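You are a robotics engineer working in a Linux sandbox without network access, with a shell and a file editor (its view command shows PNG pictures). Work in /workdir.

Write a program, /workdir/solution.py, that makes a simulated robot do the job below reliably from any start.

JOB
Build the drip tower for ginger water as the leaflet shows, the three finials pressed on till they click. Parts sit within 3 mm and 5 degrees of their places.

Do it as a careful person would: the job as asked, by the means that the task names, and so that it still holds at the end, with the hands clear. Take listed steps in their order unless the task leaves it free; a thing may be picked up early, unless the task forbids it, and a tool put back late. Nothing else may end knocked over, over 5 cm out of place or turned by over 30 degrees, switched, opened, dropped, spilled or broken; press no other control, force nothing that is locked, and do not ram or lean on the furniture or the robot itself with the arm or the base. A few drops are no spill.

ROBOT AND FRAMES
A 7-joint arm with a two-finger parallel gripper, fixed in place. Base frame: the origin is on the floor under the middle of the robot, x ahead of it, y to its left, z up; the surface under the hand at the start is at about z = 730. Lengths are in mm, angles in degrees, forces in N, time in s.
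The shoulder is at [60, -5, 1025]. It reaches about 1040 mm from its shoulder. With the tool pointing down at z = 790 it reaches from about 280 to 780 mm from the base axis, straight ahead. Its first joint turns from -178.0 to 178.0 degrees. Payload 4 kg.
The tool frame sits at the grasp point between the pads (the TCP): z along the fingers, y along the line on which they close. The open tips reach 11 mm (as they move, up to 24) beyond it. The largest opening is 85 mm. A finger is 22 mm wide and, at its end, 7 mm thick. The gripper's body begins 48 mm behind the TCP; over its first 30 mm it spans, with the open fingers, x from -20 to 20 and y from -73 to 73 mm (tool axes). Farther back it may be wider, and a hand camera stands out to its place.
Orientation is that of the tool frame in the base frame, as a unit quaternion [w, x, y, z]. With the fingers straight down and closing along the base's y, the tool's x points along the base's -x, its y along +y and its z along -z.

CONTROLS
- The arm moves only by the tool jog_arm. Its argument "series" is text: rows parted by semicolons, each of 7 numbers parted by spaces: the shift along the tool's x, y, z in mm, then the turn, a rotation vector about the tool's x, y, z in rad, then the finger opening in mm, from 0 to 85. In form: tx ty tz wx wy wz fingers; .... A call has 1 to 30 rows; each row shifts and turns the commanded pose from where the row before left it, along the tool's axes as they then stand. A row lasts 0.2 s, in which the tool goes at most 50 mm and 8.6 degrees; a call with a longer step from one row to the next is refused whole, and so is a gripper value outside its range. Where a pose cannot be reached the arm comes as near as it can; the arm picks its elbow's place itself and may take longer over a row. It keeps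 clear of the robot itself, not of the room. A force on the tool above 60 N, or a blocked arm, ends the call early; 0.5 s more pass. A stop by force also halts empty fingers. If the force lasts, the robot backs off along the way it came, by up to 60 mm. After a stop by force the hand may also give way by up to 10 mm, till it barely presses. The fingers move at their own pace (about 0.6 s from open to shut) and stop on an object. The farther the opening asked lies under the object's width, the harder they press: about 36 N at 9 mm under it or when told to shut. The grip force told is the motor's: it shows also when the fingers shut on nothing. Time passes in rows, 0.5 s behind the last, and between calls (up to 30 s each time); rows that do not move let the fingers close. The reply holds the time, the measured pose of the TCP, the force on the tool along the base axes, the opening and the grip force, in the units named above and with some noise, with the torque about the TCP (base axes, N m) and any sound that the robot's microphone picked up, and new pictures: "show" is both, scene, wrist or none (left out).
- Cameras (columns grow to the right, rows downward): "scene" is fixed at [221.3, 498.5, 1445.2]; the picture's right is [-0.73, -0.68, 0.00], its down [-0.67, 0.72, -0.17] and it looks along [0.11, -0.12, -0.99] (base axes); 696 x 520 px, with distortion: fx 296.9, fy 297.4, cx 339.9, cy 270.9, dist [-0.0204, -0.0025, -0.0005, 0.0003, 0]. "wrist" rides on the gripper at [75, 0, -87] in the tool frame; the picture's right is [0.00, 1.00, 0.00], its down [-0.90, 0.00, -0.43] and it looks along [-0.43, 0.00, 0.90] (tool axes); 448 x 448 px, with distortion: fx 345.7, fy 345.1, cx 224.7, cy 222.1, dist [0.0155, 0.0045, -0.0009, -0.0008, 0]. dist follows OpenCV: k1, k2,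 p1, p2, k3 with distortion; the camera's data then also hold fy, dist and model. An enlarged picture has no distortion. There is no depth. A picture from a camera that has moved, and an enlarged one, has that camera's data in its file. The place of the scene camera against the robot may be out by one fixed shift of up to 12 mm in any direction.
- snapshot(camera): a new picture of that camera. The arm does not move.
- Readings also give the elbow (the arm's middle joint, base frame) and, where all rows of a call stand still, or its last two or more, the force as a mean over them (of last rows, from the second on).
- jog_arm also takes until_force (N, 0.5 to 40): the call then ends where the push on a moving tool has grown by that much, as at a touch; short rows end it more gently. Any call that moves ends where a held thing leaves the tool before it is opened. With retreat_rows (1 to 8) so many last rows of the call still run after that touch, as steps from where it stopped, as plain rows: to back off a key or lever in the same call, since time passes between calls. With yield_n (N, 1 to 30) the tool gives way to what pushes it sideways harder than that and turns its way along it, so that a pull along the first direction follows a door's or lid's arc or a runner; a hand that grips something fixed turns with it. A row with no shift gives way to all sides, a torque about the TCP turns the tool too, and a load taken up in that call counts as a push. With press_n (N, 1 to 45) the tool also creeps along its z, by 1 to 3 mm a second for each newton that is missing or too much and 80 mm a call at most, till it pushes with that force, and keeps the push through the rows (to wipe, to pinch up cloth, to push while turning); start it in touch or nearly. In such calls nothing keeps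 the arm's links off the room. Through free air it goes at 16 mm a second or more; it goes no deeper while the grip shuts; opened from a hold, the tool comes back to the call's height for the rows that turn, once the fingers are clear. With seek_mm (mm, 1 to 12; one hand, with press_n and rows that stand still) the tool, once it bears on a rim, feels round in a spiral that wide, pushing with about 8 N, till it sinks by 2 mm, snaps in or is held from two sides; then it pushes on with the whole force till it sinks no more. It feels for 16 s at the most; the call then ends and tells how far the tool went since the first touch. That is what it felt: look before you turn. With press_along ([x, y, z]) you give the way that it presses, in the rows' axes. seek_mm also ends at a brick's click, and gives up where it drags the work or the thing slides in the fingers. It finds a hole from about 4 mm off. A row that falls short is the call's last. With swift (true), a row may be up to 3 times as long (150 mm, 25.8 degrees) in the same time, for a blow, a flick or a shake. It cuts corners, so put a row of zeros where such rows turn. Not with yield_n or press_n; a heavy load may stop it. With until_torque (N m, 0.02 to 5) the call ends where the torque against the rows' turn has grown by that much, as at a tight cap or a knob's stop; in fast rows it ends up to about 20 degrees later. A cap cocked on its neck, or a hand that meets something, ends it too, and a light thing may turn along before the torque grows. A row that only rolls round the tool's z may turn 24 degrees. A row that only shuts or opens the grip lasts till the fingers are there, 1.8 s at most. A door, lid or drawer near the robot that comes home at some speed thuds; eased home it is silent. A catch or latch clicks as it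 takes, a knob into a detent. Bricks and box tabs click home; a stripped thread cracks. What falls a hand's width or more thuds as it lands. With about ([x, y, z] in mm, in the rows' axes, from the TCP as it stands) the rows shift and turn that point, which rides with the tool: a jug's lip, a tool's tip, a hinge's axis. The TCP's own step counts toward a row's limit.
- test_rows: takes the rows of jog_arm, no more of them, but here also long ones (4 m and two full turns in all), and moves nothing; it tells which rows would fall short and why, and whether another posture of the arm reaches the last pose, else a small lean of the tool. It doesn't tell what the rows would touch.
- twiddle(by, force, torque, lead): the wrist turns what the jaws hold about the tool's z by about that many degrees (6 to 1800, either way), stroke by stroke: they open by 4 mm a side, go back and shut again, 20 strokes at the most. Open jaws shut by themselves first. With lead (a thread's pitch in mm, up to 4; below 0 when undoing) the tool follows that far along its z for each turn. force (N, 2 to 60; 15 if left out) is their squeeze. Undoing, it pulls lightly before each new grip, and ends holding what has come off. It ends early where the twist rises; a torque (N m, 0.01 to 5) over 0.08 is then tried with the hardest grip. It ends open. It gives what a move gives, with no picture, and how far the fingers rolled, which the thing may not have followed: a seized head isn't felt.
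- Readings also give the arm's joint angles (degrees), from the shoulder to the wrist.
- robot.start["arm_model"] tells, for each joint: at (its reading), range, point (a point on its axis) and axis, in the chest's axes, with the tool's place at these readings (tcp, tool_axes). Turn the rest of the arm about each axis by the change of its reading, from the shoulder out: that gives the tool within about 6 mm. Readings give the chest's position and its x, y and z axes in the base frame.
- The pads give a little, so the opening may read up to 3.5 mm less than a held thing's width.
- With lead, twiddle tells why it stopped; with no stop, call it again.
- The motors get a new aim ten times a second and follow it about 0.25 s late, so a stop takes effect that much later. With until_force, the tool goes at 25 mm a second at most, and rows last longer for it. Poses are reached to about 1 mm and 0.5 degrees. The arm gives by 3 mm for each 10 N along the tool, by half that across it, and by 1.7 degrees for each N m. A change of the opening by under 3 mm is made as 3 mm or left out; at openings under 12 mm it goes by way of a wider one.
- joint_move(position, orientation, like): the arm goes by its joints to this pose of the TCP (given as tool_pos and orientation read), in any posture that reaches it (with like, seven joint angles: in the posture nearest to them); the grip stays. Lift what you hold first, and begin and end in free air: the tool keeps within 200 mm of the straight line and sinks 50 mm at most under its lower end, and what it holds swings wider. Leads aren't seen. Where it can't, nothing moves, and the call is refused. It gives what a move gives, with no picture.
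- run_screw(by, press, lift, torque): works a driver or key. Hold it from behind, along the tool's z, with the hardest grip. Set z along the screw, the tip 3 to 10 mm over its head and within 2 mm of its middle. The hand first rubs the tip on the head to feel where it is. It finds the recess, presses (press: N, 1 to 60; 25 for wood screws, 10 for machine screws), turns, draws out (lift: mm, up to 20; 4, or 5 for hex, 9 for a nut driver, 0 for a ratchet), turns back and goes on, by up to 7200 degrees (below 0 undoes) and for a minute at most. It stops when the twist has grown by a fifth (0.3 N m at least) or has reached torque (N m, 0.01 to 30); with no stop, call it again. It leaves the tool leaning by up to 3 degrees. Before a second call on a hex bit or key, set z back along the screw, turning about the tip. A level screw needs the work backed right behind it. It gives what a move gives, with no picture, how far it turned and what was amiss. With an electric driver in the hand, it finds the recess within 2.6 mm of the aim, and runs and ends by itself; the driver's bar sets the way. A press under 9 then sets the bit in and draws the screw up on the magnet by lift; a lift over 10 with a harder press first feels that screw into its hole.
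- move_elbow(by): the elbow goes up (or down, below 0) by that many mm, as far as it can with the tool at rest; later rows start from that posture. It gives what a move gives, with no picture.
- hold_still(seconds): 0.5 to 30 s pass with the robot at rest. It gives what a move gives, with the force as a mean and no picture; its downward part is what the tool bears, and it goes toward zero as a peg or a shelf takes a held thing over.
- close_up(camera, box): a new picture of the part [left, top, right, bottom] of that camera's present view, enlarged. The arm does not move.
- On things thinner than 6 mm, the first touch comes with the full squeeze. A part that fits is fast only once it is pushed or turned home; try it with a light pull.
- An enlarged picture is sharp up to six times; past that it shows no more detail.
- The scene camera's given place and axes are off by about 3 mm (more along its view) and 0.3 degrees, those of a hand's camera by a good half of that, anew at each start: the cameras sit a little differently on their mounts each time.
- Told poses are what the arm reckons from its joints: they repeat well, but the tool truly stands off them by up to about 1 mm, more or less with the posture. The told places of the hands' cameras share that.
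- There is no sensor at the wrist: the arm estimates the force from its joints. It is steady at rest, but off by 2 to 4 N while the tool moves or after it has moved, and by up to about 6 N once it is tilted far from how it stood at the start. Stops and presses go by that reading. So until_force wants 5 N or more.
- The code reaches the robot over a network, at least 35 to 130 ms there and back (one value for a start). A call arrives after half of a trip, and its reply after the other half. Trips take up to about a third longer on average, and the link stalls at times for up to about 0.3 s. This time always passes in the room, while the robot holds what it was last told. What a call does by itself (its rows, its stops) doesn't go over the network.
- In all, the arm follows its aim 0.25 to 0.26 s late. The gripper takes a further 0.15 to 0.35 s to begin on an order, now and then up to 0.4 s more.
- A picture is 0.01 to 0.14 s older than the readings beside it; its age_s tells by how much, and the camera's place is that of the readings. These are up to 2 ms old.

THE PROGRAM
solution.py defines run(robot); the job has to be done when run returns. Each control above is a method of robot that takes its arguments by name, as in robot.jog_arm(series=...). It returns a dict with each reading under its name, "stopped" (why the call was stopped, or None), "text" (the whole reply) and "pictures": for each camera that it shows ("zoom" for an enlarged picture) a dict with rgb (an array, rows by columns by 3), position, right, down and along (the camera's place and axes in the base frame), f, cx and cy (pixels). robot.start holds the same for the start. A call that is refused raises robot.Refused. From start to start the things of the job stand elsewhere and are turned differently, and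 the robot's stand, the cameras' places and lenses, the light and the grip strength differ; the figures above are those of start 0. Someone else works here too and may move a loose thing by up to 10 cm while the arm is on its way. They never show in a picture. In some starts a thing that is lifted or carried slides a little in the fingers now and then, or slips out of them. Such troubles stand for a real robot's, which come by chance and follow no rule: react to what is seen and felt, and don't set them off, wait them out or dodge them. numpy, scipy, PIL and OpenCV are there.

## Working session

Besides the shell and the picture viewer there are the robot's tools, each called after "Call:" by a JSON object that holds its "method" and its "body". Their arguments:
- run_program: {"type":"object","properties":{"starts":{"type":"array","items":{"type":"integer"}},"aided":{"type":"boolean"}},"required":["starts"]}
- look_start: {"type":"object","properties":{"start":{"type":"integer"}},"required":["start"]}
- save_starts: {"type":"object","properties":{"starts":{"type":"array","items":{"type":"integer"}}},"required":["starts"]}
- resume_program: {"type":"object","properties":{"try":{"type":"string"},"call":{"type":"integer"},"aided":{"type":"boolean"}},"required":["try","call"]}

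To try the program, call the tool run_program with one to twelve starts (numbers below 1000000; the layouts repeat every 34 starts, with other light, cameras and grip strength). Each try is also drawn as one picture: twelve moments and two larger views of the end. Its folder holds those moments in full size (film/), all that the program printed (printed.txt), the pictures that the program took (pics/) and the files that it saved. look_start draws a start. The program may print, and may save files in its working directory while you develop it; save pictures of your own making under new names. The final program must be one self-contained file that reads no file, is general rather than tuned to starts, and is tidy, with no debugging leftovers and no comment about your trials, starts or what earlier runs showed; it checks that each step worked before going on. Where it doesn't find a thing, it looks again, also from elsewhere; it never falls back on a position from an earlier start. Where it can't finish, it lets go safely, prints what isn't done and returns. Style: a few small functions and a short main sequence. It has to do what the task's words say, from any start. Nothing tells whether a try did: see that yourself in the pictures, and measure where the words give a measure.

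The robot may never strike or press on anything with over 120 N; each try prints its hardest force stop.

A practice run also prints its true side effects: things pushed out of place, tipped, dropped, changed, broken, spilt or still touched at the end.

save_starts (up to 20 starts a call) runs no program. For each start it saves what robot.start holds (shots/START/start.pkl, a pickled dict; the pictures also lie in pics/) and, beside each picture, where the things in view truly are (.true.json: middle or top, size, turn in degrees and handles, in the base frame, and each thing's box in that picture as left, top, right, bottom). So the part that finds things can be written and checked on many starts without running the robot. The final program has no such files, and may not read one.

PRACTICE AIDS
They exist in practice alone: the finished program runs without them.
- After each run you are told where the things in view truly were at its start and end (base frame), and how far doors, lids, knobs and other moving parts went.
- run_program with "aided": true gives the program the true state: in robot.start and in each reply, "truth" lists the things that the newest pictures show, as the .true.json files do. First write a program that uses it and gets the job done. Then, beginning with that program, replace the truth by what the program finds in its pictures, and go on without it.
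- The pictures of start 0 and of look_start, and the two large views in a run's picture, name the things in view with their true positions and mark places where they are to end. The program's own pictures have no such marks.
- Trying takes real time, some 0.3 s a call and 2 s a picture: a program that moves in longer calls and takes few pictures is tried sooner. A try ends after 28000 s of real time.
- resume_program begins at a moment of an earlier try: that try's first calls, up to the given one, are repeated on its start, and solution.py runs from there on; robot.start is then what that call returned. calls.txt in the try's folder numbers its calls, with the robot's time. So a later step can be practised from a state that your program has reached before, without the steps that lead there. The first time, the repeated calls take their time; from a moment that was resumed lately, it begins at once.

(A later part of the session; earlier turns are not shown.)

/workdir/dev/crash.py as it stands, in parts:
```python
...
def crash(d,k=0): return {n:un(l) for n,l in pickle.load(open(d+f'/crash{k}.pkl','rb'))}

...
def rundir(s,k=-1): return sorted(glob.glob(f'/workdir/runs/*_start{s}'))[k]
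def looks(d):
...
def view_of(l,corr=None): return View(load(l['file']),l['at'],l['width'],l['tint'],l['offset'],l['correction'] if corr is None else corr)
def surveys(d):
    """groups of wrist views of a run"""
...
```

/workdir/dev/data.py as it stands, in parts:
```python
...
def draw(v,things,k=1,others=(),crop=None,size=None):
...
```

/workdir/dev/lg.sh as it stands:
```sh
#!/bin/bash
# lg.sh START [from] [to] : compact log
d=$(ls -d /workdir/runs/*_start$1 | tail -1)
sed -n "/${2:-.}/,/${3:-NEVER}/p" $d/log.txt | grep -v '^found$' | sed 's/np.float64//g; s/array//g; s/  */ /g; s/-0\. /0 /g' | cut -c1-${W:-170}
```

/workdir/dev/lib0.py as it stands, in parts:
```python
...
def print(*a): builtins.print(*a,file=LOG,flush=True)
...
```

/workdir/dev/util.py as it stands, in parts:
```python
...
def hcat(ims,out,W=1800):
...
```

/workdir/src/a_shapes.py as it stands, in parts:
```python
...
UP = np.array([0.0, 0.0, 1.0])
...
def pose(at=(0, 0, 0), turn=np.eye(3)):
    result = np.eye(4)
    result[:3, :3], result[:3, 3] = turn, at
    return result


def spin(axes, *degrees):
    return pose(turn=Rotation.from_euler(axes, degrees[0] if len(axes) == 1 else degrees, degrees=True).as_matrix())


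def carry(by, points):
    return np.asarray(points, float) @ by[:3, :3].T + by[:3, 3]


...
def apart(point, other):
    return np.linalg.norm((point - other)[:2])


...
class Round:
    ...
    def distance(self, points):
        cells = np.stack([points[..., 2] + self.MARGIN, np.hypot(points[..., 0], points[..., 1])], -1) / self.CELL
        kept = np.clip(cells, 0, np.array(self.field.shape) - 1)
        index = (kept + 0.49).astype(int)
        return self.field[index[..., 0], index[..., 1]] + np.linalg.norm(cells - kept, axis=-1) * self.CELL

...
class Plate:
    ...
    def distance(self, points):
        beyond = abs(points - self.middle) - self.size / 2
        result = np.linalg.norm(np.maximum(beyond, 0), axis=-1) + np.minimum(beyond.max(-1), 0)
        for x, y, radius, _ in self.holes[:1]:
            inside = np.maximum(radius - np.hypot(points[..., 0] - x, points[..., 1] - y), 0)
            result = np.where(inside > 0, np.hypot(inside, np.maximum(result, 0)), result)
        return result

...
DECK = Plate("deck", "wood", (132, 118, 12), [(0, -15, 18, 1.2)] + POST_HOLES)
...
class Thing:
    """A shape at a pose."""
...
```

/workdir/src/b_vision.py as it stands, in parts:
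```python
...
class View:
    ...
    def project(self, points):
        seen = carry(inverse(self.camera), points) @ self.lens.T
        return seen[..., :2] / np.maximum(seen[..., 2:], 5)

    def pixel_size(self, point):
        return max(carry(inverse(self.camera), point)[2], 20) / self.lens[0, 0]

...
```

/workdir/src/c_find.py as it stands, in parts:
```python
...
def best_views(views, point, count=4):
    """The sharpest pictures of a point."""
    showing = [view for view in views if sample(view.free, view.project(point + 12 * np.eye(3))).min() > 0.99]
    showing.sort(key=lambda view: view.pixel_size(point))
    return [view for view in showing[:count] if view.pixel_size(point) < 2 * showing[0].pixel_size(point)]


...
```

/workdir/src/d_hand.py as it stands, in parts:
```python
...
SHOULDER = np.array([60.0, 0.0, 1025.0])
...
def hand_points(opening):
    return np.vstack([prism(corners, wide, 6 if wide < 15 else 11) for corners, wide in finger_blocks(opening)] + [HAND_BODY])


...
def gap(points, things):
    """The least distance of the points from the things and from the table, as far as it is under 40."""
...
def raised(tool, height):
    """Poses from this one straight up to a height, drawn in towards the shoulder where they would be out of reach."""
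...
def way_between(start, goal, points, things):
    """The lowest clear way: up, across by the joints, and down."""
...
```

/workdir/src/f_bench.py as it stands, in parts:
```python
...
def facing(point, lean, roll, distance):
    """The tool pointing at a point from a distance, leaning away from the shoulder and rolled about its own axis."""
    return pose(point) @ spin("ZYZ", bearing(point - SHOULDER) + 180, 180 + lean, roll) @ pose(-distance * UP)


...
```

Call:
{"method": "run_program", "body": {"starts": [31,32,1,5,9,18]}}

```text
start 31: the program ran to its end; ended at 1614 s after 1070 calls; force stops 0; side effects: none; picture: runs/035_start31/film.png
truly, at the start (base frame, mm): tower base middle [460.0, 276.0, 741.0], turned -45.0 degrees; pale post middle [118.0, 365.0, 811.0], turned -48.0 degrees; dark post middle [164.0, 406.0, 814.0], turned -48.0 degrees; pale post middle [151.0, 328.0, 811.0], turned -48.0 degrees; dark post middle [198.0, 369.0, 814.0], turned -48.0 degrees; pale post middle [184.0, 290.0, 811.0], turned -48.0 degrees; dark post middle [231.0, 331.0, 814.0], turned -48.0 degrees; tower deck middle [224.0, 641.0, 747.0], turned -40.0 degrees; tower deck middle [363.0, 486.0, 748.0], turned -66.0 degrees; ginger basket middle [660.0, 285.0, 747.0], turned -21.0 degrees; cumin basket middle [712.0, 5.0, 743.0], turned -159.0 degrees; lemon peel basket middle [555.0, 66.0, 743.0], turned -32.0 degrees; carafe middle [742.0, 172.0, 761.0], turned 171.0 degrees; drip funnel middle [161.0, 516.0, 758.0], turned -106.0 degrees; filter disc middle [865.0, -8.0, 738.0], turned 23.0 degrees; drip valve middle [56.0, 449.0, 754.0], turned 137.0 degrees
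truly, at the end (base frame, mm): tower base middle [460.0, 276.0, 741.0], turned -45.0 degrees; dark post middle [392.0, 281.0, 921.0], turned -68.0 degrees; pale post middle [392.0, 281.0, 799.0], turned -93.0 degrees; dark post middle [492.0, 307.0, 921.0], turned -19.0 degrees; tower deck middle [460.0, 276.0, 977.0], turned -45.0 degrees; tower deck middle [460.0, 276.0, 843.0], turned -45.0 degrees; drip valve middle [449.0, 265.0, 979.0], turned 77.0 degrees; water tank middle [449.0, 265.0, 1027.0], turned 144.0 degrees; tank lid middle [448.0, 266.0, 1071.0], turned 93.0 degrees; finial middle [392.0, 281.0, 994.0], turned -106.0 degrees; finial middle [465.0, 207.0, 994.0], turned 106.0 degrees; finial middle [492.0, 307.0, 994.0], turned -8.0 degrees
Trouble: the carafe slipped out of the fingers.
Trouble: the funnel slipped out of the fingers.
Trouble: the dark post slipped out of the fingers.
Trouble: the finial slipped out of the fingers.
Trouble: the lid slipped out of the fingers.
The drip tower is built.

start 32: the program ran to its end; ended at 1344 s after 927 calls; force stops 0; side effects: none; picture: runs/035_start32/film.png
truly, at the start (base frame, mm): tower base middle [561.0, 128.0, 741.0], turned 45.0 degrees; pale post middle [270.0, 244.0, 811.0], turned -46.0 degrees; dark post middle [315.0, 287.0, 814.0], turned -46.0 degrees; pale post middle [305.0, 208.0, 811.0], turned -46.0 degrees; dark post middle [350.0, 250.0, 814.0], turned -46.0 degrees; pale post middle [339.0, 171.0, 811.0], turned -46.0 degrees; dark post middle [384.0, 214.0, 814.0], turned -46.0 degrees; tower deck middle [383.0, 470.0, 747.0], turned -99.0 degrees; tower deck middle [527.0, 330.0, 748.0], turned -56.0 degrees; ginger basket middle [885.0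, -221.0, 747.0], turned 154.0 degrees; cumin basket middle [868.0, -115.0, 743.0], turned 156.0 degrees; lemon peel basket middle [723.0, -117.0, 743.0], turned -111.0 degrees; carafe middle [670.0, -15.0, 761.0], turned 165.0 degrees; drip funnel middle [245.0, 396.0, 758.0], turned 90.0 degrees; filter disc middle [650.0, -156.0, 738.0], turned 132.0 degrees; drip valve middle [664.0, 228.0, 754.0], turned -110.0 degrees
truly, at the end (base frame, mm): tower base middle [577.0, 134.0, 741.0], turned 53.0 degrees; pale post middle [541.0, 161.0, 800.0], turned -109.0 degrees; dark post middle [643.0, 149.0, 921.0], turned -74.0 degrees; pale post middle [644.0, 149.0, 800.0], turned -62.0 degrees; dark post middle [581.0, 65.0, 921.0], turned -28.0 degrees; pale post middle [582.0, 66.0, 799.0], turned -40.0 degrees; dark post middle [541.0, 161.0, 921.0], turned -24.0 degrees; tower deck middle [577.0, 134.0, 977.0], turned 54.0 degrees; tower deck middle [577.0, 134.0, 843.0], turned 54.0 degrees; ginger basket middle [590.0, 127.0, 888.0], turned 171.0 degrees; cumin basket middle [590.0, 127.0, 912.0], turned -173.0 degrees; drip funnel middle [589.0, 126.0, 849.0], turned 54.0 degrees; drip valve middle [664.0, 228.0, 754.0], turned -110.0 degrees; water tank middle [829.0, 63.0, 766.0], turned -69.0 degrees; tank lid middle [947.0, 47.0, 744.0], turned -115.0 degrees; finial middle [498.0, 61.0, 741.0], turned -122.0 degrees
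Trouble: the carafe is not where it was.
Trouble: the pale post slipped out of the fingers.
Trouble: the filter disc slipped out of the fingers.
Trouble: the lemon peel basket slipped out of the fingers.
Trouble: the finial slipped out of the fingers.
Trouble: the base is not to be seen.
Trouble: the base is not to be seen.
Trouble: the base is not to be seen.
Not done: still to be set are: finial, finial, valve, tank, lid; only 1 of the finials clicked.

start 1: the program ran to its end; ended at 1284 s after 818 calls; force stops 0; side effects: drip post1 on the floor; picture: runs/035_start1/film.png
truly, at the start (base frame, mm): tower base middle [448.0, 193.0, 741.0], turned 69.0 degrees; pale post middle [414.0, 519.0, 811.0], turned -87.0 degrees; dark post middle [476.0, 522.0, 814.0], turned -87.0 degrees; pale post middle [417.0, 469.0, 811.0], turned -87.0 degrees; dark post middle [479.0, 473.0, 814.0], turned -87.0 degrees; pale post middle [420.0, 419.0, 811.0], turned -87.0 degrees; dark post middle [482.0, 423.0, 814.0], turned -87.0 degrees; tower deck middle [679.0, 616.0, 744.0], turned -25.0 degrees; tower deck middle [631.0, 398.0, 748.0], turned -92.0 degrees; ginger basket middle [649.0, 224.0, 747.0], turned -84.0 degrees; cumin basket middle [403.0, -264.0, 743.0], turned -132.0 degrees; lemon peel basket middle [664.0, -233.0, 743.0], turned -85.0 degrees; carafe middle [820.0, -132.0, 761.0], turned 9.0 degrees; drip funnel middle [475.0, 626.0, 758.0], turned 96.0 degrees; filter disc middle [683.0, -40.0, 738.0], turned -12.0 degrees; drip valve middle [465.0, 37.0, 754.0], turned -140.0 degrees
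truly, at the end (base frame, mm): tower base middle [449.0, 193.0, 741.0], turned 69.0 degrees; pale post middle [407.0, 209.0, 799.0], turned -123.0 degrees; dark post middle [472.0, 129.0, 921.0], turned 178.0 degrees; pale post middle [509.0, 226.0, 799.0], turned -123.0 degrees; dark post middle [134.0, 259.0, 9.0], turned -155.0 degrees; dark post middle [407.0, 209.0, 921.0], turned -108.0 degrees; tower deck middle [448.0, 193.0, 843.0], turned 70.0 degrees; tower deck middle [557.0, 314.0, 760.0], turned -12.0 degrees; ginger basket middle [463.0, 187.0, 888.0], turned -126.0 degrees; cumin basket middle [463.0, 188.0, 912.0], turned -63.0 degrees; lemon peel basket middle [463.0, 188.0, 932.0], turned -46.0 degrees; carafe middle [464.0, 189.0, 779.0], turned 79.0 degrees; drip funnel middle [463.0, 187.0, 849.0], turned 60.0 degrees; water tank middle [617.0, 87.0, 766.0], turned 45.0 degrees; tank lid middle [711.0, 63.0, 744.0], turned 12.0 degrees; finial middle [396.0, 12.0, 741.0], turned 159.0 degrees
Trouble: the deck slipped out of the fingers.
Trouble: the ginger basket slipped out of the fingers.
Trouble: the dark post slipped out of the fingers.
Trouble: no dark post is to be seen.
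Trouble: no dark post is to be seen.
Trouble: no dark post is to be seen.
Trouble: no dark post is to be seen.
Not done: still to be set are: dark post, deck, finial, finial, finial, valve, tank, lid; only 0 of the finials clicked.

start 5: the program ran to its end; ended at 655 s after 380 calls; force stops 0; side effects: none; picture: runs/035_start5/film.png
truly, at the start (base frame, mm): tower base middle [536.0, 329.0, 741.0], turned 131.0 degrees; pale post middle [176.0, 514.0, 811.0], turned -47.0 degrees; dark post middle [222.0, 556.0, 814.0], turned -47.0 degrees; pale post middle [211.0, 477.0, 811.0], turned -47.0 degrees; dark post middle [256.0, 520.0, 814.0], turned -47.0 degrees; pale post middle [245.0, 441.0, 811.0], turned -47.0 degrees; dark post middle [290.0, 484.0, 814.0], turned -47.0 degrees; tower deck middle [273.0, 714.0, 746.0], turned 172.0 degrees; tower deck middle [418.0, 545.0, 748.0], turned -40.0 degrees; ginger basket middle [714.0, 95.0, 747.0], turned 38.0 degrees; cumin basket middle [803.0, -49.0, 743.0], turned 127.0 degrees; lemon peel basket middle [763.0, 335.0, 743.0], turned -4.0 degrees; carafe middle [381.0, 267.0, 761.0], turned 77.0 degrees; drip funnel middle [283.0, 395.0, 764.0], turned -47.0 degrees; filter disc middle [684.0, -52.0, 738.0], turned 122.0 degrees; drip valve middle [339.0, 447.0, 760.0], turned -47.0 degrees
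truly, at the end (base frame, mm): tower base middle [536.0, 329.0, 741.0], turned 131.0 degrees; pale post middle [503.0, 300.0, 799.0], turned -96.0 degrees; dark post middle [222.0, 556.0, 814.0], turned -47.0 degrees; pale post middle [439.0, 382.0, 739.0], turned 130.0 degrees; dark post middle [256.0, 520.0, 814.0], turned -47.0 degrees; pale post middle [605.0, 318.0, 799.0], turned -36.0 degrees; dark post middle [290.0, 484.0, 814.0], turned -47.0 degrees; tower deck middle [273.0, 714.0, 746.0], turned 172.0 degrees; tower deck middle [418.0, 545.0, 748.0], turned -40.0 degrees; ginger basket middle [714.0, 95.0, 747.0], turned 38.0 degrees; cumin basket middle [803.0, -49.0, 743.0], turned 127.0 degrees; lemon peel basket middle [763.0, 335.0, 743.0], turned -4.0 degrees; carafe middle [549.0, 338.0, 779.0], turned 73.0 degrees; drip funnel middle [283.0, 395.0, 764.0], turned -47.0 degrees; filter disc middle [684.0, -52.0, 738.0], turned 122.0 degrees; drip valve middle [339.0, 447.0, 760.0], turned -47.0 degrees
Trouble: the pale post slipped out of the fingers.
Trouble: no grip on the pale post leaves the hand room.
Trouble: no grip on the pale post leaves the hand room.
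Trouble: no grip on the pale post leaves the hand room.
Trouble: no grip on the pale post leaves the hand room.
Not done: still to be set are: pale post, deck, funnel, filter disc, ginger basket, cumin basket, lemon peel basket, dark post, dark post, dark post, deck, finial, finial, finial, valve, tank, lid; only 0 of the finials clicked.

start 9: the program ran to its end; ended at 826 s after 489 calls; force stops 0; side effects: none; picture: runs/035_start9/film.png
truly, at the start (base frame, mm): tower base middle [547.0, 266.0, 741.0], turned -45.0 degrees; pale post middle [190.0, 409.0, 811.0], turned -45.0 degrees; dark post middle [233.0, 453.0, 814.0], turned -45.0 degrees; pale post middle [225.0, 373.0, 811.0], turned -45.0 degrees; dark post middle [269.0, 417.0, 814.0], turned -45.0 degrees; pale post middle [260.0, 338.0, 811.0], turned -45.0 degrees; dark post middle [304.0, 382.0, 814.0], turned -45.0 degrees; tower deck middle [187.0, 582.0, 736.0], turned -79.0 degrees; tower deck middle [456.0, 442.0, 748.0], turned -165.0 degrees; ginger basket middle [577.0, -8.0, 747.0], turned -137.0 degrees; cumin basket middle [716.0, 255.0, 743.0], turned -43.0 degrees; lemon peel basket middle [768.0, 70.0, 743.0], turned 48.0 degrees; carafe middle [394.0, 237.0, 761.0], turned 131.0 degrees; drip funnel middle [179.0, 327.0, 751.0], turned -139.0 degrees; filter disc middle [821.0, -41.0, 738.0], turned -9.0 degrees; drip valve middle [278.0, 241.0, 754.0], turned 28.0 degrees
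truly, at the end (base frame, mm): tower base middle [547.0, 266.0, 741.0], turned -45.0 degrees; pale post middle [365.0, 441.0, 739.0], turned -156.0 degrees; dark post middle [233.0, 453.0, 814.0], turned -45.0 degrees; pale post middle [479.0, 271.0, 800.0], turned -75.0 degrees; dark post middle [269.0, 417.0, 814.0], turned -45.0 degrees; pale post middle [580.0, 298.0, 799.0], turned -15.0 degrees; dark post middle [304.0, 382.0, 814.0], turned -45.0 degrees; tower deck middle [187.0, 582.0, 736.0], turned -79.0 degrees; tower deck middle [34.0, 563.0, 736.0], turned -90.0 degrees; ginger basket middle [577.0, -8.0, 747.0], turned -137.0 degrees; cumin basket middle [716.0, 255.0, 743.0], turned -43.0 degrees; lemon peel basket middle [768.0, 70.0, 743.0], turned 48.0 degrees; carafe middle [536.0, 256.0, 779.0], turned 132.0 degrees; drip funnel middle [179.0, 327.0, 751.0], turned -139.0 degrees; filter disc middle [821.0, -41.0, 738.0], turned -9.0 degrees; drip valve middle [278.0, 241.0, 754.0], turned 28.0 degrees
Trouble: the pale post slipped out of the fingers.
Trouble: the fingers met something by the pale post.
Trouble: the fingers met something by the pale post.
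Trouble: the fingers met something by the pale post.
Trouble: the fingers met something by the pale post.
Not done: still to be set are: pale post, deck, funnel, filter disc, ginger basket, cumin basket, lemon peel basket, dark post, dark post, dark post, deck, finial, finial, finial, valve, tank, lid; only 0 of the finials clicked.

start 18: the program ran to its end; ended at 1041 s after 595 calls; force stops 0; side effects: none; picture: runs/035_start18/film.png
truly, at the start (base frame, mm): tower base middle [699.0, 174.0, 741.0], turned 133.0 degrees; pale post middle [279.0, 228.0, 811.0], turned -28.0 degrees; dark post middle [308.0, 282.0, 814.0], turned -28.0 degrees; pale post middle [323.0, 204.0, 811.0], turned -28.0 degrees; dark post middle [352.0, 259.0, 814.0], turned -28.0 degrees; pale post middle [367.0, 180.0, 811.0], turned -28.0 degrees; dark post middle [396.0, 235.0, 814.0], turned -28.0 degrees; tower deck middle [419.0, 500.0, 748.0], turned -174.0 degrees; tower deck middle [546.0, 372.0, 748.0], turned 44.0 degrees; ginger basket middle [492.0, -10.0, 747.0], turned 91.0 degrees; cumin basket middle [913.0, -74.0, 743.0], turned 107.0 degrees; lemon peel basket middle [700.0, -244.0, 743.0], turned -110.0 degrees; carafe middle [591.0, -116.0, 761.0], turned 148.0 degrees; drip funnel middle [187.0, 327.0, 758.0], turned 154.0 degrees; filter disc middle [836.0, -137.0, 738.0], turned -60.0 degrees; drip valve middle [228.0, 422.0, 754.0], turned 64.0 degrees
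truly, at the end (base frame, mm): tower base middle [699.0, 174.0, 741.0], turned 133.0 degrees; pale post middle [768.0, 166.0, 799.0], turned -45.0 degrees; dark post middle [308.0, 282.0, 814.0], turned -28.0 degrees; pale post middle [696.0, 243.0, 800.0], turned -45.0 degrees; dark post middle [352.0, 259.0, 814.0], turned -28.0 degrees; pale post middle [666.0, 143.0, 799.0], turned -31.0 degrees; dark post middle [396.0, 235.0, 814.0], turned -28.0 degrees; tower deck middle [699.0, 174.0, 843.0], turned 133.0 degrees; tower deck middle [546.0, 372.0, 748.0], turned 44.0 degrees; ginger basket middle [492.0, -10.0, 747.0], turned 91.0 degrees; cumin basket middle [913.0, -74.0, 743.0], turned 107.0 degrees; lemon peel basket middle [539.0, 146.0, 743.0], turned -80.0 degrees; carafe middle [709.0, 184.0, 779.0], turned -177.0 degrees; drip funnel middle [532.0, 328.0, 775.0], turned 117.0 degrees; filter disc middle [836.0, -137.0, 738.0], turned -60.0 degrees; drip valve middle [228.0, 422.0, 754.0], turned 64.0 degrees
Trouble: the carafe slipped out of the fingers.
Trouble: the funnel slipped out of the fingers.
Trouble: no funnel is to be seen.
Trouble: no funnel is to be seen.
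Trouble: no funnel is to be seen.
Not done: still to be set are: funnel, filter disc, ginger basket, cumin basket, lemon peel basket, dark post, dark post, dark post, deck, finial, finial, finial, valve, tank, lid; only 0 of the finials clicked.
```

```bash
cd /workdir/dev && W=200 ./lg.sh 32 "DROPPED finial" | head -20; grep -n "" ../runs/035_start32/calls.txt | sed -n '1,3p'; ls ../runs/035_start32/film; awk '{print}' ../runs/035_start32/calls.txt | tail -150 | cut -c1-110 | head -50
```

```text
DROPPED finial [497.1 24.5 881.6]
TROUBLE the finial slipped out of the fingers 1139.5 [497.1 24.5 881.6]
base 0.07
TROUBLE the base is not to be seen 1209.5 [ 140.2 654.7 1069.5]
base 0.12
TROUBLE the base is not to be seen 1273.1 [ 252. 630.7 1069.7]
base 0.12
TROUBLE the base is not to be seen 1336.9 [ 82.7 659.1 1070.2]
1:1 1.0 s jog_arm
2:2 1.7 s jog_arm
3:3 9.4 s joint_move
00_0s.png
01_40s.png
02_111s.png
03_156s.png
04_217s.png
05_307s.png
06_472s.png
07_651s.png
08_805s.png
09_939s.png
10_1157s.png
11_1344s.png
778 1154.4 s jog_arm
779 1157.3 s joint_move
780 1157.4 s snapshot
781 1159.3 s jog_arm
782 1161.5 s joint_move
783 1161.6 s snapshot
784 1163.5 s jog_arm
785 1165.3 s joint_move
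786 1165.3 s snapshot
787 1167.4 s jog_arm
788 1168.6 s joint_move
789 1168.7 s snapshot
790 1170.6 s jog_arm
791 1171.4 s joint_move
792 1171.5 s snapshot
793 1173.6 s jog_arm
794 1174.8 s joint_move
795 1174.9 s snapshot
796 1176.8 s jog_arm
797 1178.7 s joint_move
798 1178.8 s snapshot
799 1181.5 s jog_arm
800 1182.7 s joint_move
801 1182.7 s snapshot
802 1185.1 s jog_arm
803 1186.0 s joint_move
804 1186.1 s snapshot
805 1188.4 s jog_arm
806 1189.4 s joint_move
807 1189.4 s snapshot
808 1191.8 s jog_arm
809 1192.7 s joint_move
810 1192.8 s snapshot
811 1195.1 s jog_arm
812 1196.0 s joint_move
813 1196.1 s snapshot
814 1198.5 s jog_arm
815 1199.4 s joint_move
816 1199.5 s snapshot
817 1201.8 s jog_arm
818 1202.8 s joint_move
819 1202.8 s snapshot
820 1205.2 s jog_arm
821 1206.1 s joint_move
822 1206.2 s snapshot
823 1208.5 s jog_arm
824 1209.5 s joint_move
825 1209.5 s snapshot
826 1213.1 s jog_arm
827 1213.8 s jog_arm
```

View /workdir/runs/035_start32/film.png

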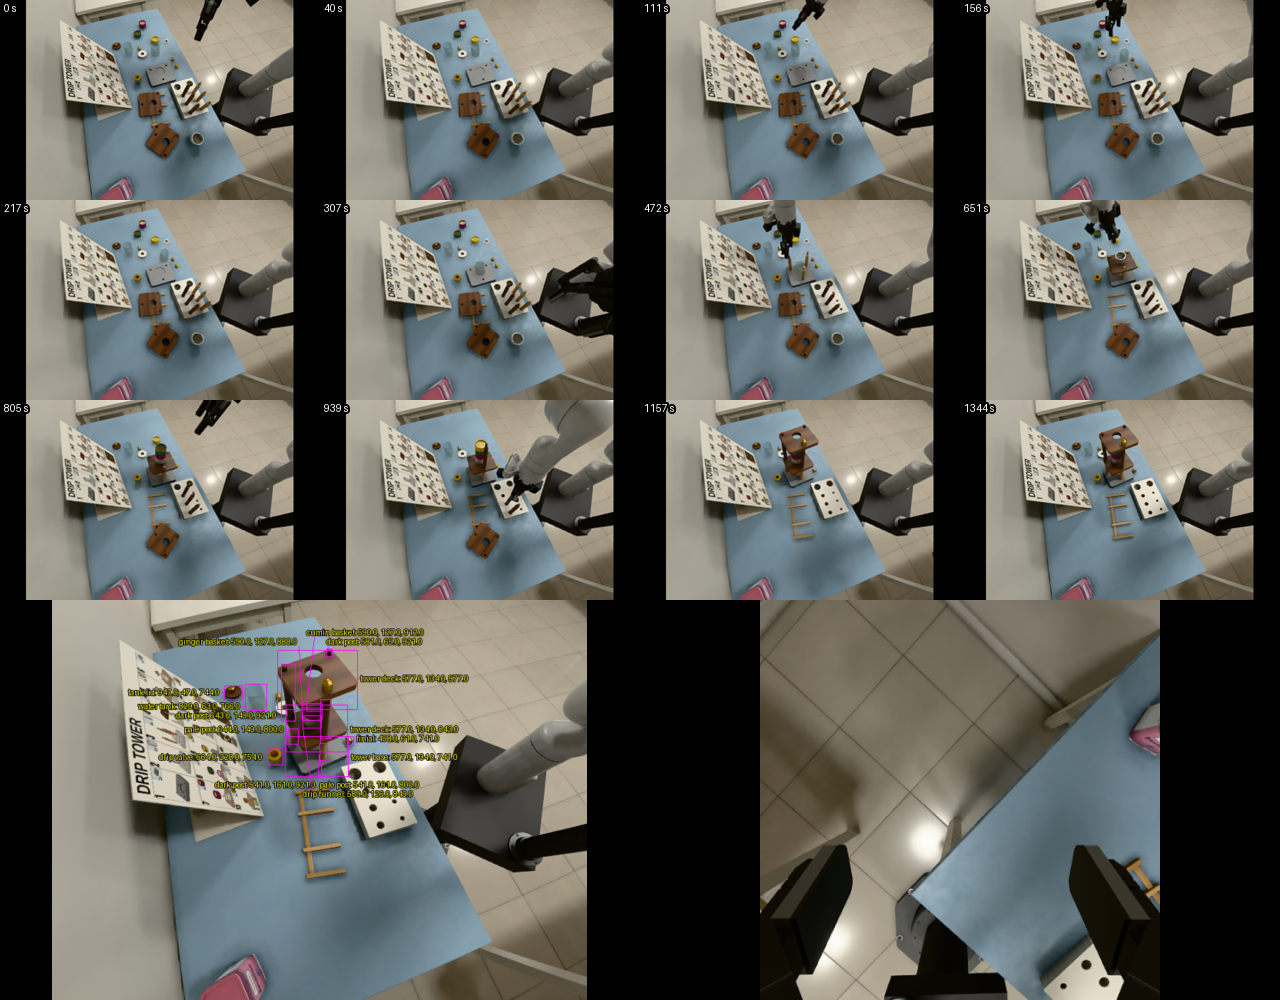

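```bash
cd /workdir/dev && sed -n '765,778p' ../runs/035_start32/calls.txt | tr '\n' ';'; python3 - <<'E'
from crash import *
for d,ks in (('035_start32',range(7)),('028_start4',range(2))):
  for k in ks:
    try: C=crash('/workdir/runs/'+d,k)
    except Exception as e: print(e); continue
    if 'move' not in C: continue
    B=C['carry_out']['bench']; aim=B['aim']; top=raised(aim,aim[2,3]+100)[-1]
    print(d,k,aim[:3,3],top[:3,3],'y',top[:3,1],[ '%.0f'%gap(carry(t,hand_points(o)),B['tower']) for t in (aim,top) for o in (0,33,85)])
    g=facing(SHOULDER*[1,1,0]+carry(spin('z',85),[400,0,0])+1070*UP,20,0,0)
    up,across,down=way_between(top,g,hand_points(85),B['tower']+B['loose'])
    print('   way',['%.0f'%gap(carry(t,hand_points(85)),B['tower']) for t in up+across][:24])
E
```

```text
765 1131.7 s jog_arm;766 1131.7 s close_up;767 1132.9 s jog_arm;768 1134.1 s jog_arm;769 1135.4 s jog_arm;770 1135.5 s close_up;771 1136.9 s jog_arm;772 1137.6 s jog_arm;773 1138.8 s jog_arm;774 1139.5 s jog_arm;775 1142.1 s jog_arm;776 1143.6 s jog_arm;777 1150.2 s jog_arm;778 1154.4 s jog_arm;035_start32 1 [338.5 171.6 983.9] [ 338.5  171.6 1083.9] y [-0. -1. -0.] ['40', '40', '40', '40', '40', '40']
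   way ['40', '40', '40', '40', '40', '40', '40', '40', '40', '40', '40', '40', '40', '40', '40', '40']
035_start32 2 [626.1  -9.9 949.9] [ 626.1   -9.9 1049.9] y [-0. -1.  0.] ['40', '40', '40', '40', '40', '40']
   way ['40', '40', '40', '40', '40', '40', '40', '40', '40', '40', '40', '40', '40', '40', '40', '40', '40', '40', '40', '40', '40', '40', '40', '40']
035_start32 3 [700.4 -47.6 955.2] [ 695.5  -47.2 1055.2] y [-0.1 -1.  -0. ] ['40', '40', '40', '40', '40', '40']
   way ['40', '40', '40', '40', '40', '40', '40', '40', '40', '40', '40', '40', '40', '40', '40', '40', '40', '40', '40', '40', '40', '40', '40', '40']
035_start32 4 [497.1  24.7 880.9] [497.1  24.7 980.9] y [-1.   0.3  0. ] ['3', '3', '3', '31', '25', '17']
   way ['17', '19', '33', '40', '40', '40', '40', '40', '38', '40', '40', '40', '40', '40', '40', '40', '40', '40', '40', '40', '40', '40', '40', '40']
028_start4 0 [704.3 -54.2 838. ] [704.3 -54.2 938. ] y [ 0.3 -1.  -0. ] ['40', '40', '40', '40', '40', '40']
   way ['40', '40', '40', '40', '40', '40', '40', '40', '40', '40', '40', '40', '40', '40', '40', '40', '40', '40', '40', '40', '40', '40', '40', '40']
```

```bash
cd /workdir/dev && W=200 ./lg.sh 32 "== finial" "DROPPED finial" | tail -22; python3 - <<'E'
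from crash import *
L=[l for l in looks(rundir(32)) if 1100<l['time']<1140]
ims=[]
for l in L[-6:]:
    v=view_of(l); im=draw(v,l['tower'],1,size=400); ims.append(im); print(l['tag'],l['time'],l['at'][:3,3],l['at'][:3,0],'%.1f'%gap(carry(l['at'],hand_points(33)),l['tower']))
C=crash(rundir(32),4); B=C['carry_out']['bench']; P=carry(B['aim'],hand_points(33))
for t in B['tower']:
    d=t.distance(P)
    if d.min()<12: print(t.shape.name,t.middle,d.min(),hand_points(33)[d.argmin()])
hcat(ims,'../v/a.png',1240)
E
```

```text
 width 20.7 22 [0.4 0.3 0.8]
 hold #2 0.96 0.96 0.95 0.95 [-0.1 0.1 0. ] [0 0. 0.] foot [-0.1 0.1 0. ] w 20.7
 hold #2 0.94 0.94 0.94 0.94 [0.1 0.2 0. ] [0 0 -0.] foot [0.1 0.2 0. ] w 20.7
 seat 0.69 [0.5 0. 0. ] drift [ 0.3 0 0. ]
 lag [ 0.2 0.2 -0.6]
 in [0.6 0.1 1.4] [-2.5, -1.2, -0.4] 
 placed 0.90 [-0.3 -0.2 0.5] t0.1 c0.98
 lag [ 0.1 0.2 0 ]
 in [0.1 0.2 1.6] [-2.3, 0.8, 1.5] 
 HEARD snap 1112.5
 pressed 0 [ 2. 0.3 -0.1] 16.3 [-3.9, 0.6, 25.8] True
 placed 0.90 [ 0.1 -0.2 -0.3] t0.1 c0.98
== finial 1115.8
plan cost 1.3
pick finial [496.8 25.2 741. ] tilt 8 lean 8 [-0.6 0. 30.9]
 sight 0.95 [ 0.3 0.3 0 ] t0.0
 sight 0.95 [ 0.1 -0.2 0 ] t0.0
 sight 0.92 [0.1 0.2 0. ] t0.0
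 width 20.7 22 [ 0.3 -0.5 0.6]
 hold #2 0.91 0.91 0.90 0.90 [-0.1 0.1 -0.1] [0 0. 0.] foot [-0.1 0.1 -0.1] w 20.7
 HEARD thud 1136.9
DROPPED finial [497.1 24.5 881.6]
placed 1115.8 [ 528.8  159.3 1078.9] [0.9 0.3 0. ] 40.0
sight 1125.7 [496.8  24.2 860.8] [-0.3 -1.  -0.1] 6.0
sight 1129.6 [496.8  24.7 786.7] [-0.3 -1.  -0.1] 10.7
sight 1131.7 [496.4  23.7 760.8] [-0.3 -1.  -0.1] 5.5
hold 1135.4 [496.6  24.1 861.5] [-0.3 -1.  -0.1] 6.2
deck [560.8 127.7 977. ] 2.716322190396397 [-58. -19. -85.]
```

View /workdir/v/a.png

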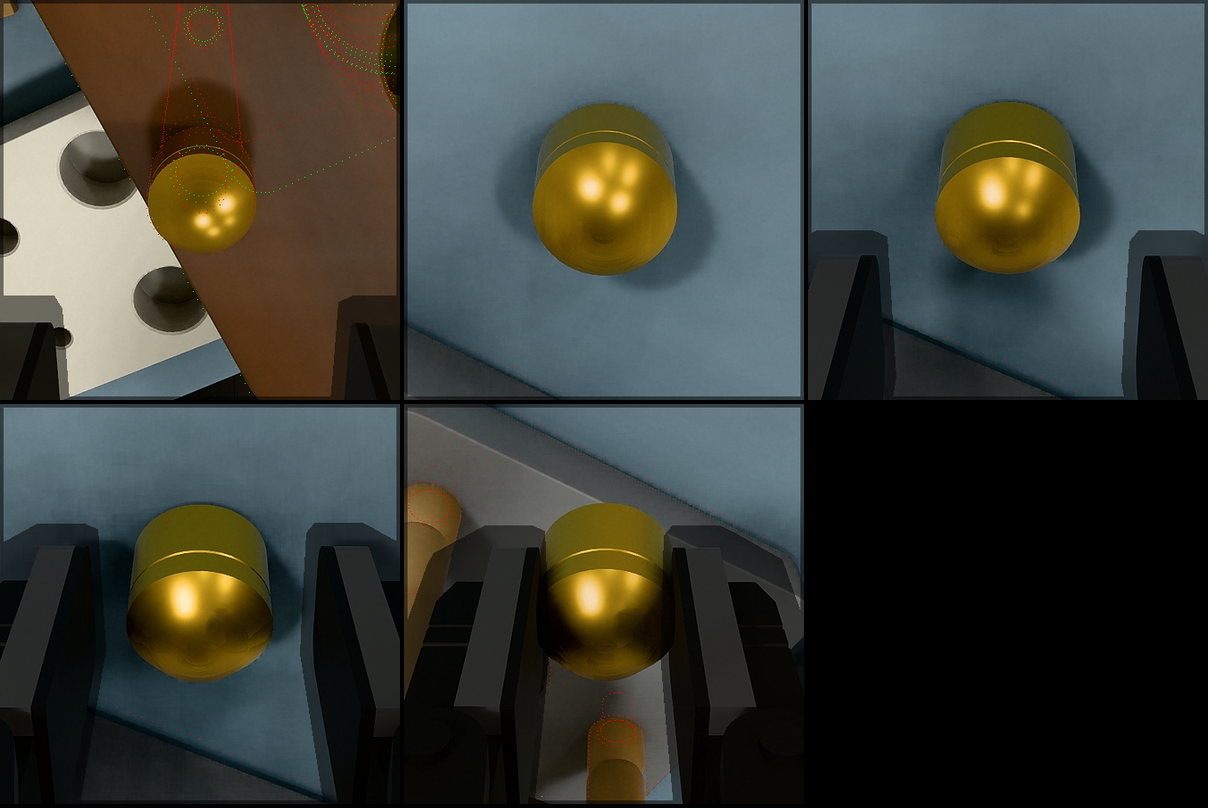

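```bash
cd /workdir/dev && grep -l plan_transfer t*.py e*.py; cat t32.py; python3 - <<'E'
from crash import *
d=rundir(32); S=surveys(d); print(len(S))
C=crash(d,5); B=C['carry_out']['bench']; V=S[-3](); print(len(V))
plate=[t for t in B['tower'] if t.shape is DECK][-1]
true=Thing(DECK,pose([577,134,971])@spin('z',54))
bv=best_views(V,true.middle); print(len(bv))
near=sorted(V,key=lambda v:apart(v.eye,true.middle))[:6]
hcat([draw(v,[true],1,size=400) for v in near],'../v/a.png',1240)
E
```

```text
t19.py
t31.py
t33.py
from crash import *
import data; data.LOG=sys.stdout
for name in sys.argv[1:]:
    d='/workdir/runs/'+name; L=looks(d); S=surveys(d); b=Bench.__new__(Bench)
    V=S[0](); c=Chart(V,1400,4.0); b.table,b.loose,b.tower=c.table_edges(),[c.leaflet()],[]
    b.locate_tower(V,c); t=L[-1]['tower'][0]; print(name,len(S),b.tower[0].middle-t.middle,'%.1f'%(bearing(b.tower[0].pose[:,0])-bearing(t.pose[:,0])),'leaflet',b.loose[0].middle-L[-1]['loose'][0].middle)
    if len(S)>2:
      for k in (-2,-1):
        V=S[k](); b.tower=L[-1]['tower']; p=b.top_plate(); bv=best_views(V,p.middle)
        print('  still',len(V),len(bv),bv and likeness(bv,p,b.things))
        b.locate_tower(V,Chart(V,1400,4.0)); print('  ',b.tower[0].middle-t.middle,'%.1f'%(bearing(b.tower[0].pose[:,0])-bearing(t.pose[:,0])))
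6
16
0
```

View /workdir/v/a.png

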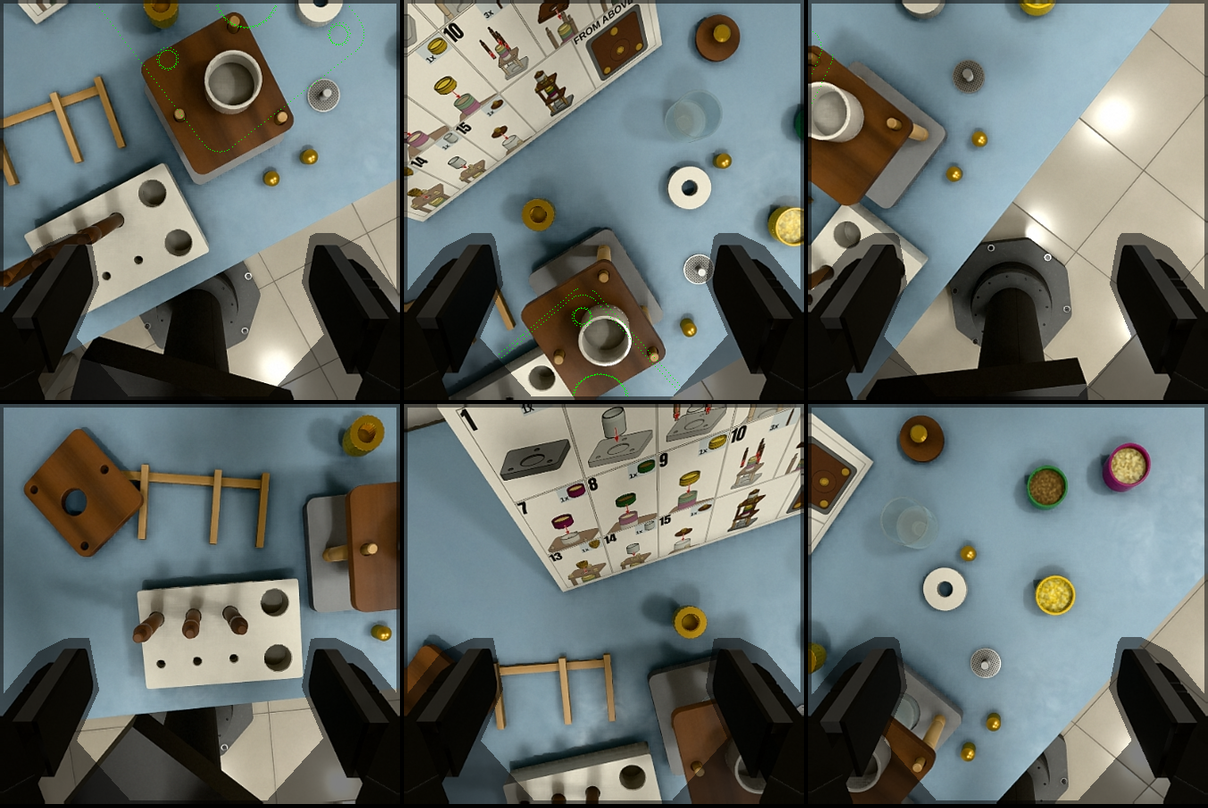

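```bash
cd /workdir/dev && W=210 ./lg.sh 5 "DROPPED" | head -12; W=210 ./lg.sh 9 "DROPPED" | head -24;  W=210 ./lg.sh 18 "DROPPED funnel" | head -12; python3 - <<'E'
from crash import *
ims=[]
for s,p in ((5,[439,382,739]),(9,[365,441,739]),(18,[532,328,775])):
    V=surveys(rundir(s))[-1](); p=np.array(p,float)
    for v in best_views(V,p,2):
        c=v.project(p); h=130/v.pixel_size(p)
        ims.append(Image.fromarray(v.rgb.clip(0,255).astype('u1')).crop([int(a) for a in (c[0]-h,c[1]-h,c[0]+h,c[1]+h)]).resize((400,400),Image.LANCZOS))
hcat(ims,'../v/a.png',1240)
E
```

```text
DROPPED pale post [ 357. 467.9 1049.8]
TROUBLE the pale post slipped out of the fingers 253.3 [ 357. 467.9 1049.7]
 identify pale post [448. 390. 739.] pale post 0.78 [439. 383. 739.] t90| pale post 0.07 [436. 377. 791.] t0| pale post 0.06 [429. 371. 791.] t180|
plan cost 0.2
pick pale post [244.9 441. 811.5] tilt 0 lean 0 [0 0. 93.9]
 sight 0.78 [-0.3 0.1 0. ] t0.0
 sight 0.79 [-0.3 0. 0. ] t0.0
 sight 0.79 [-0.4 -0.2 0. ] t0.0
 width 18.0 18 [ 0.6 -0.1 -0.2]
 hold #2 0.80 0.80 0.78 0.78 [ 0.3 0. -0.1] [ 0.1 0.1 0 ] foot [ 0.4 0 -0.1] w 18.0
 hold #2 0.70 0.70 0.69 0.69 [-0.1 -0.3 -0.5] [ 0.1 0.1 0 ] foot [0 -0.3 -0.5] w 18.0
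 seat 0.73 [ 0. -0.3 0. ] drift [ 0. -0.3 0. ]
DROPPED pale post [ 280.1 419.7 1050.2]
TROUBLE the pale post slipped out of the fingers 235.8 [ 280.1 419.7 1050.2]
found cumin basket 0.50 [715. 255. 730.]|
 identify funnel [169.1 327.1 758. ] funnel 0.73 [179. 326. 752.] t51| funnel 0.26 [172. 320. 758.] t180| funnel 0.20 [174. 316. 758.] t0| funnel 0.17 [162. 323. 757.] t91|
 identify pale post [236.9 365.2 811.5] pale post 0.68 [224. 373. 812.] t0| pale post 0.31 [224. 373. 791.] t180| pale post 0.01 [234. 381. 739.] t89|
 identify pale post [360. 450. 739.] pale post 0.69 [365. 441. 738.] t90| pale post 0.04 [372. 451. 792.] t0| pale post 0.01 [373. 451. 792.] t180|
plan cost 0.2
pick pale post [258.9 337.4 811.5] tilt 0 lean 0 [0 0. 93.9]
 sight 0.70 [ 0.8 0.3 0 ] t0.0
 sight 0.67 [ 0.2 0 0. ] t0.0
 sight 0.69 [-0.4 0.2 0. ] t0.0
 width 17.5 18 [0.3 0. 0.7]
 hold #2 0.75 0.75 0.72 0.72 [ 0. -0.4 -0.4] [0.2 0.1 0. ] foot [ 0.2 -0.6 -0.4] w 17.5
 hold #3 0.80 0.80 0.71 0.79 [0 -0.1 1.8] [0. 0.1 0. ] foot [ 0. -0.1 1.8] w 17.5
 seat 0.58 [ 0.4 -0.6 0. ] drift [ 0.4 -0.6 0. ]
 lag [ 0.4 -0.3 -0.5]
 in [-0.3 0.2 0.3] [-0.3, -0.2, 0.8] 
 placed 0.69 [-0.5 0.5 0.1] t0.2 c1.00
== pale post 394.3
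plan cost 0.0
pick pale post [224.1 373. 811.5] tilt 0 lean 0 [0 0. 93.9]
 sight 0.72 [ 0.3 -0.7 0 ] t0.0
 sight 0.73 [-0.1 0.1 0 ] t0.0
 sight 0.75 [ 0.1 -0.5 0. ] t0.0
DROPPED funnel [519. 352.3 955.1]
TROUBLE the funnel slipped out of the fingers 567.5 [519. 352.3 955.1]
 identify dark post [307.7 282.8 814. ] dark post 0.73 [308. 283. 814.] t0| funnel 0.13 [320. 287. 764.] t0|
 identify funnel [502. 290. 751.] funnel 0.02 [503. 307. 750.] t49| funnel 0.01 [503. 274. 758.] t0| funnel 0.01 [481. 269. 757.] t85| funnel 0.00 [499. 283. 758.] t180|
 identify funnel [780. 450. 751.] funnel 0.04 [795. 429. 751.] t53| funnel 0.03 [799. 440. 758.] t0| funnel 0.03 [781. 430. 757.] t89| funnel 0.00 [773. 458. 758.] t180|
 identify funnel [796. 468. 751.] funnel 0.04 [800. 453. 758.] t88| funnel 0.04 [812. 452. 751.] t54| funnel 0.03 [807. 451. 758.] t0| funnel 0.03 [811. 450. 758.] t180|
 identify funnel [744. 424. 751.] funnel 0.02 [765. 445. 750.] t51| funnel 0.01 [740. 438. 758.] t0| funnel 0.01 [752. 413. 757.] t87| funnel 0.01 [729. 422. 758.] t180|
TROUBLE no funnel is to be seen 742.9 [617. 345.3 963.3]
 identify funnel [ 842. -466. 751.] funnel 0.10 [ 832. -487. 750.] t59| funnel 0.10 [ 860. -483. 757.] t90| funnel 0.03 [ 854. -451. 758.] t0| funnel 0.03 [ 831. -488. 758.] t180|
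 identify funnel [ 850. -446. 751.] funnel 0.02 [ 863. -439. 758.] t0| funnel 0.02 [ 868. -448. 758.] t94| funnel 0.01 [ 864. -458. 750.] t50| funnel 0.01 [ 871. -456. 758.] t180|
 identify funnel [434. 744. 751.] funnel 0.06 [430. 724. 752.] t56| funnel 0.06 [453. 726. 758.] t86| funnel 0.03 [432. 728. 758.] t180| funnel 0.02 [449. 753. 758.] t0|
TROUBLE no funnel is to be seen 889.3 [367. 610.6 964. ]
```

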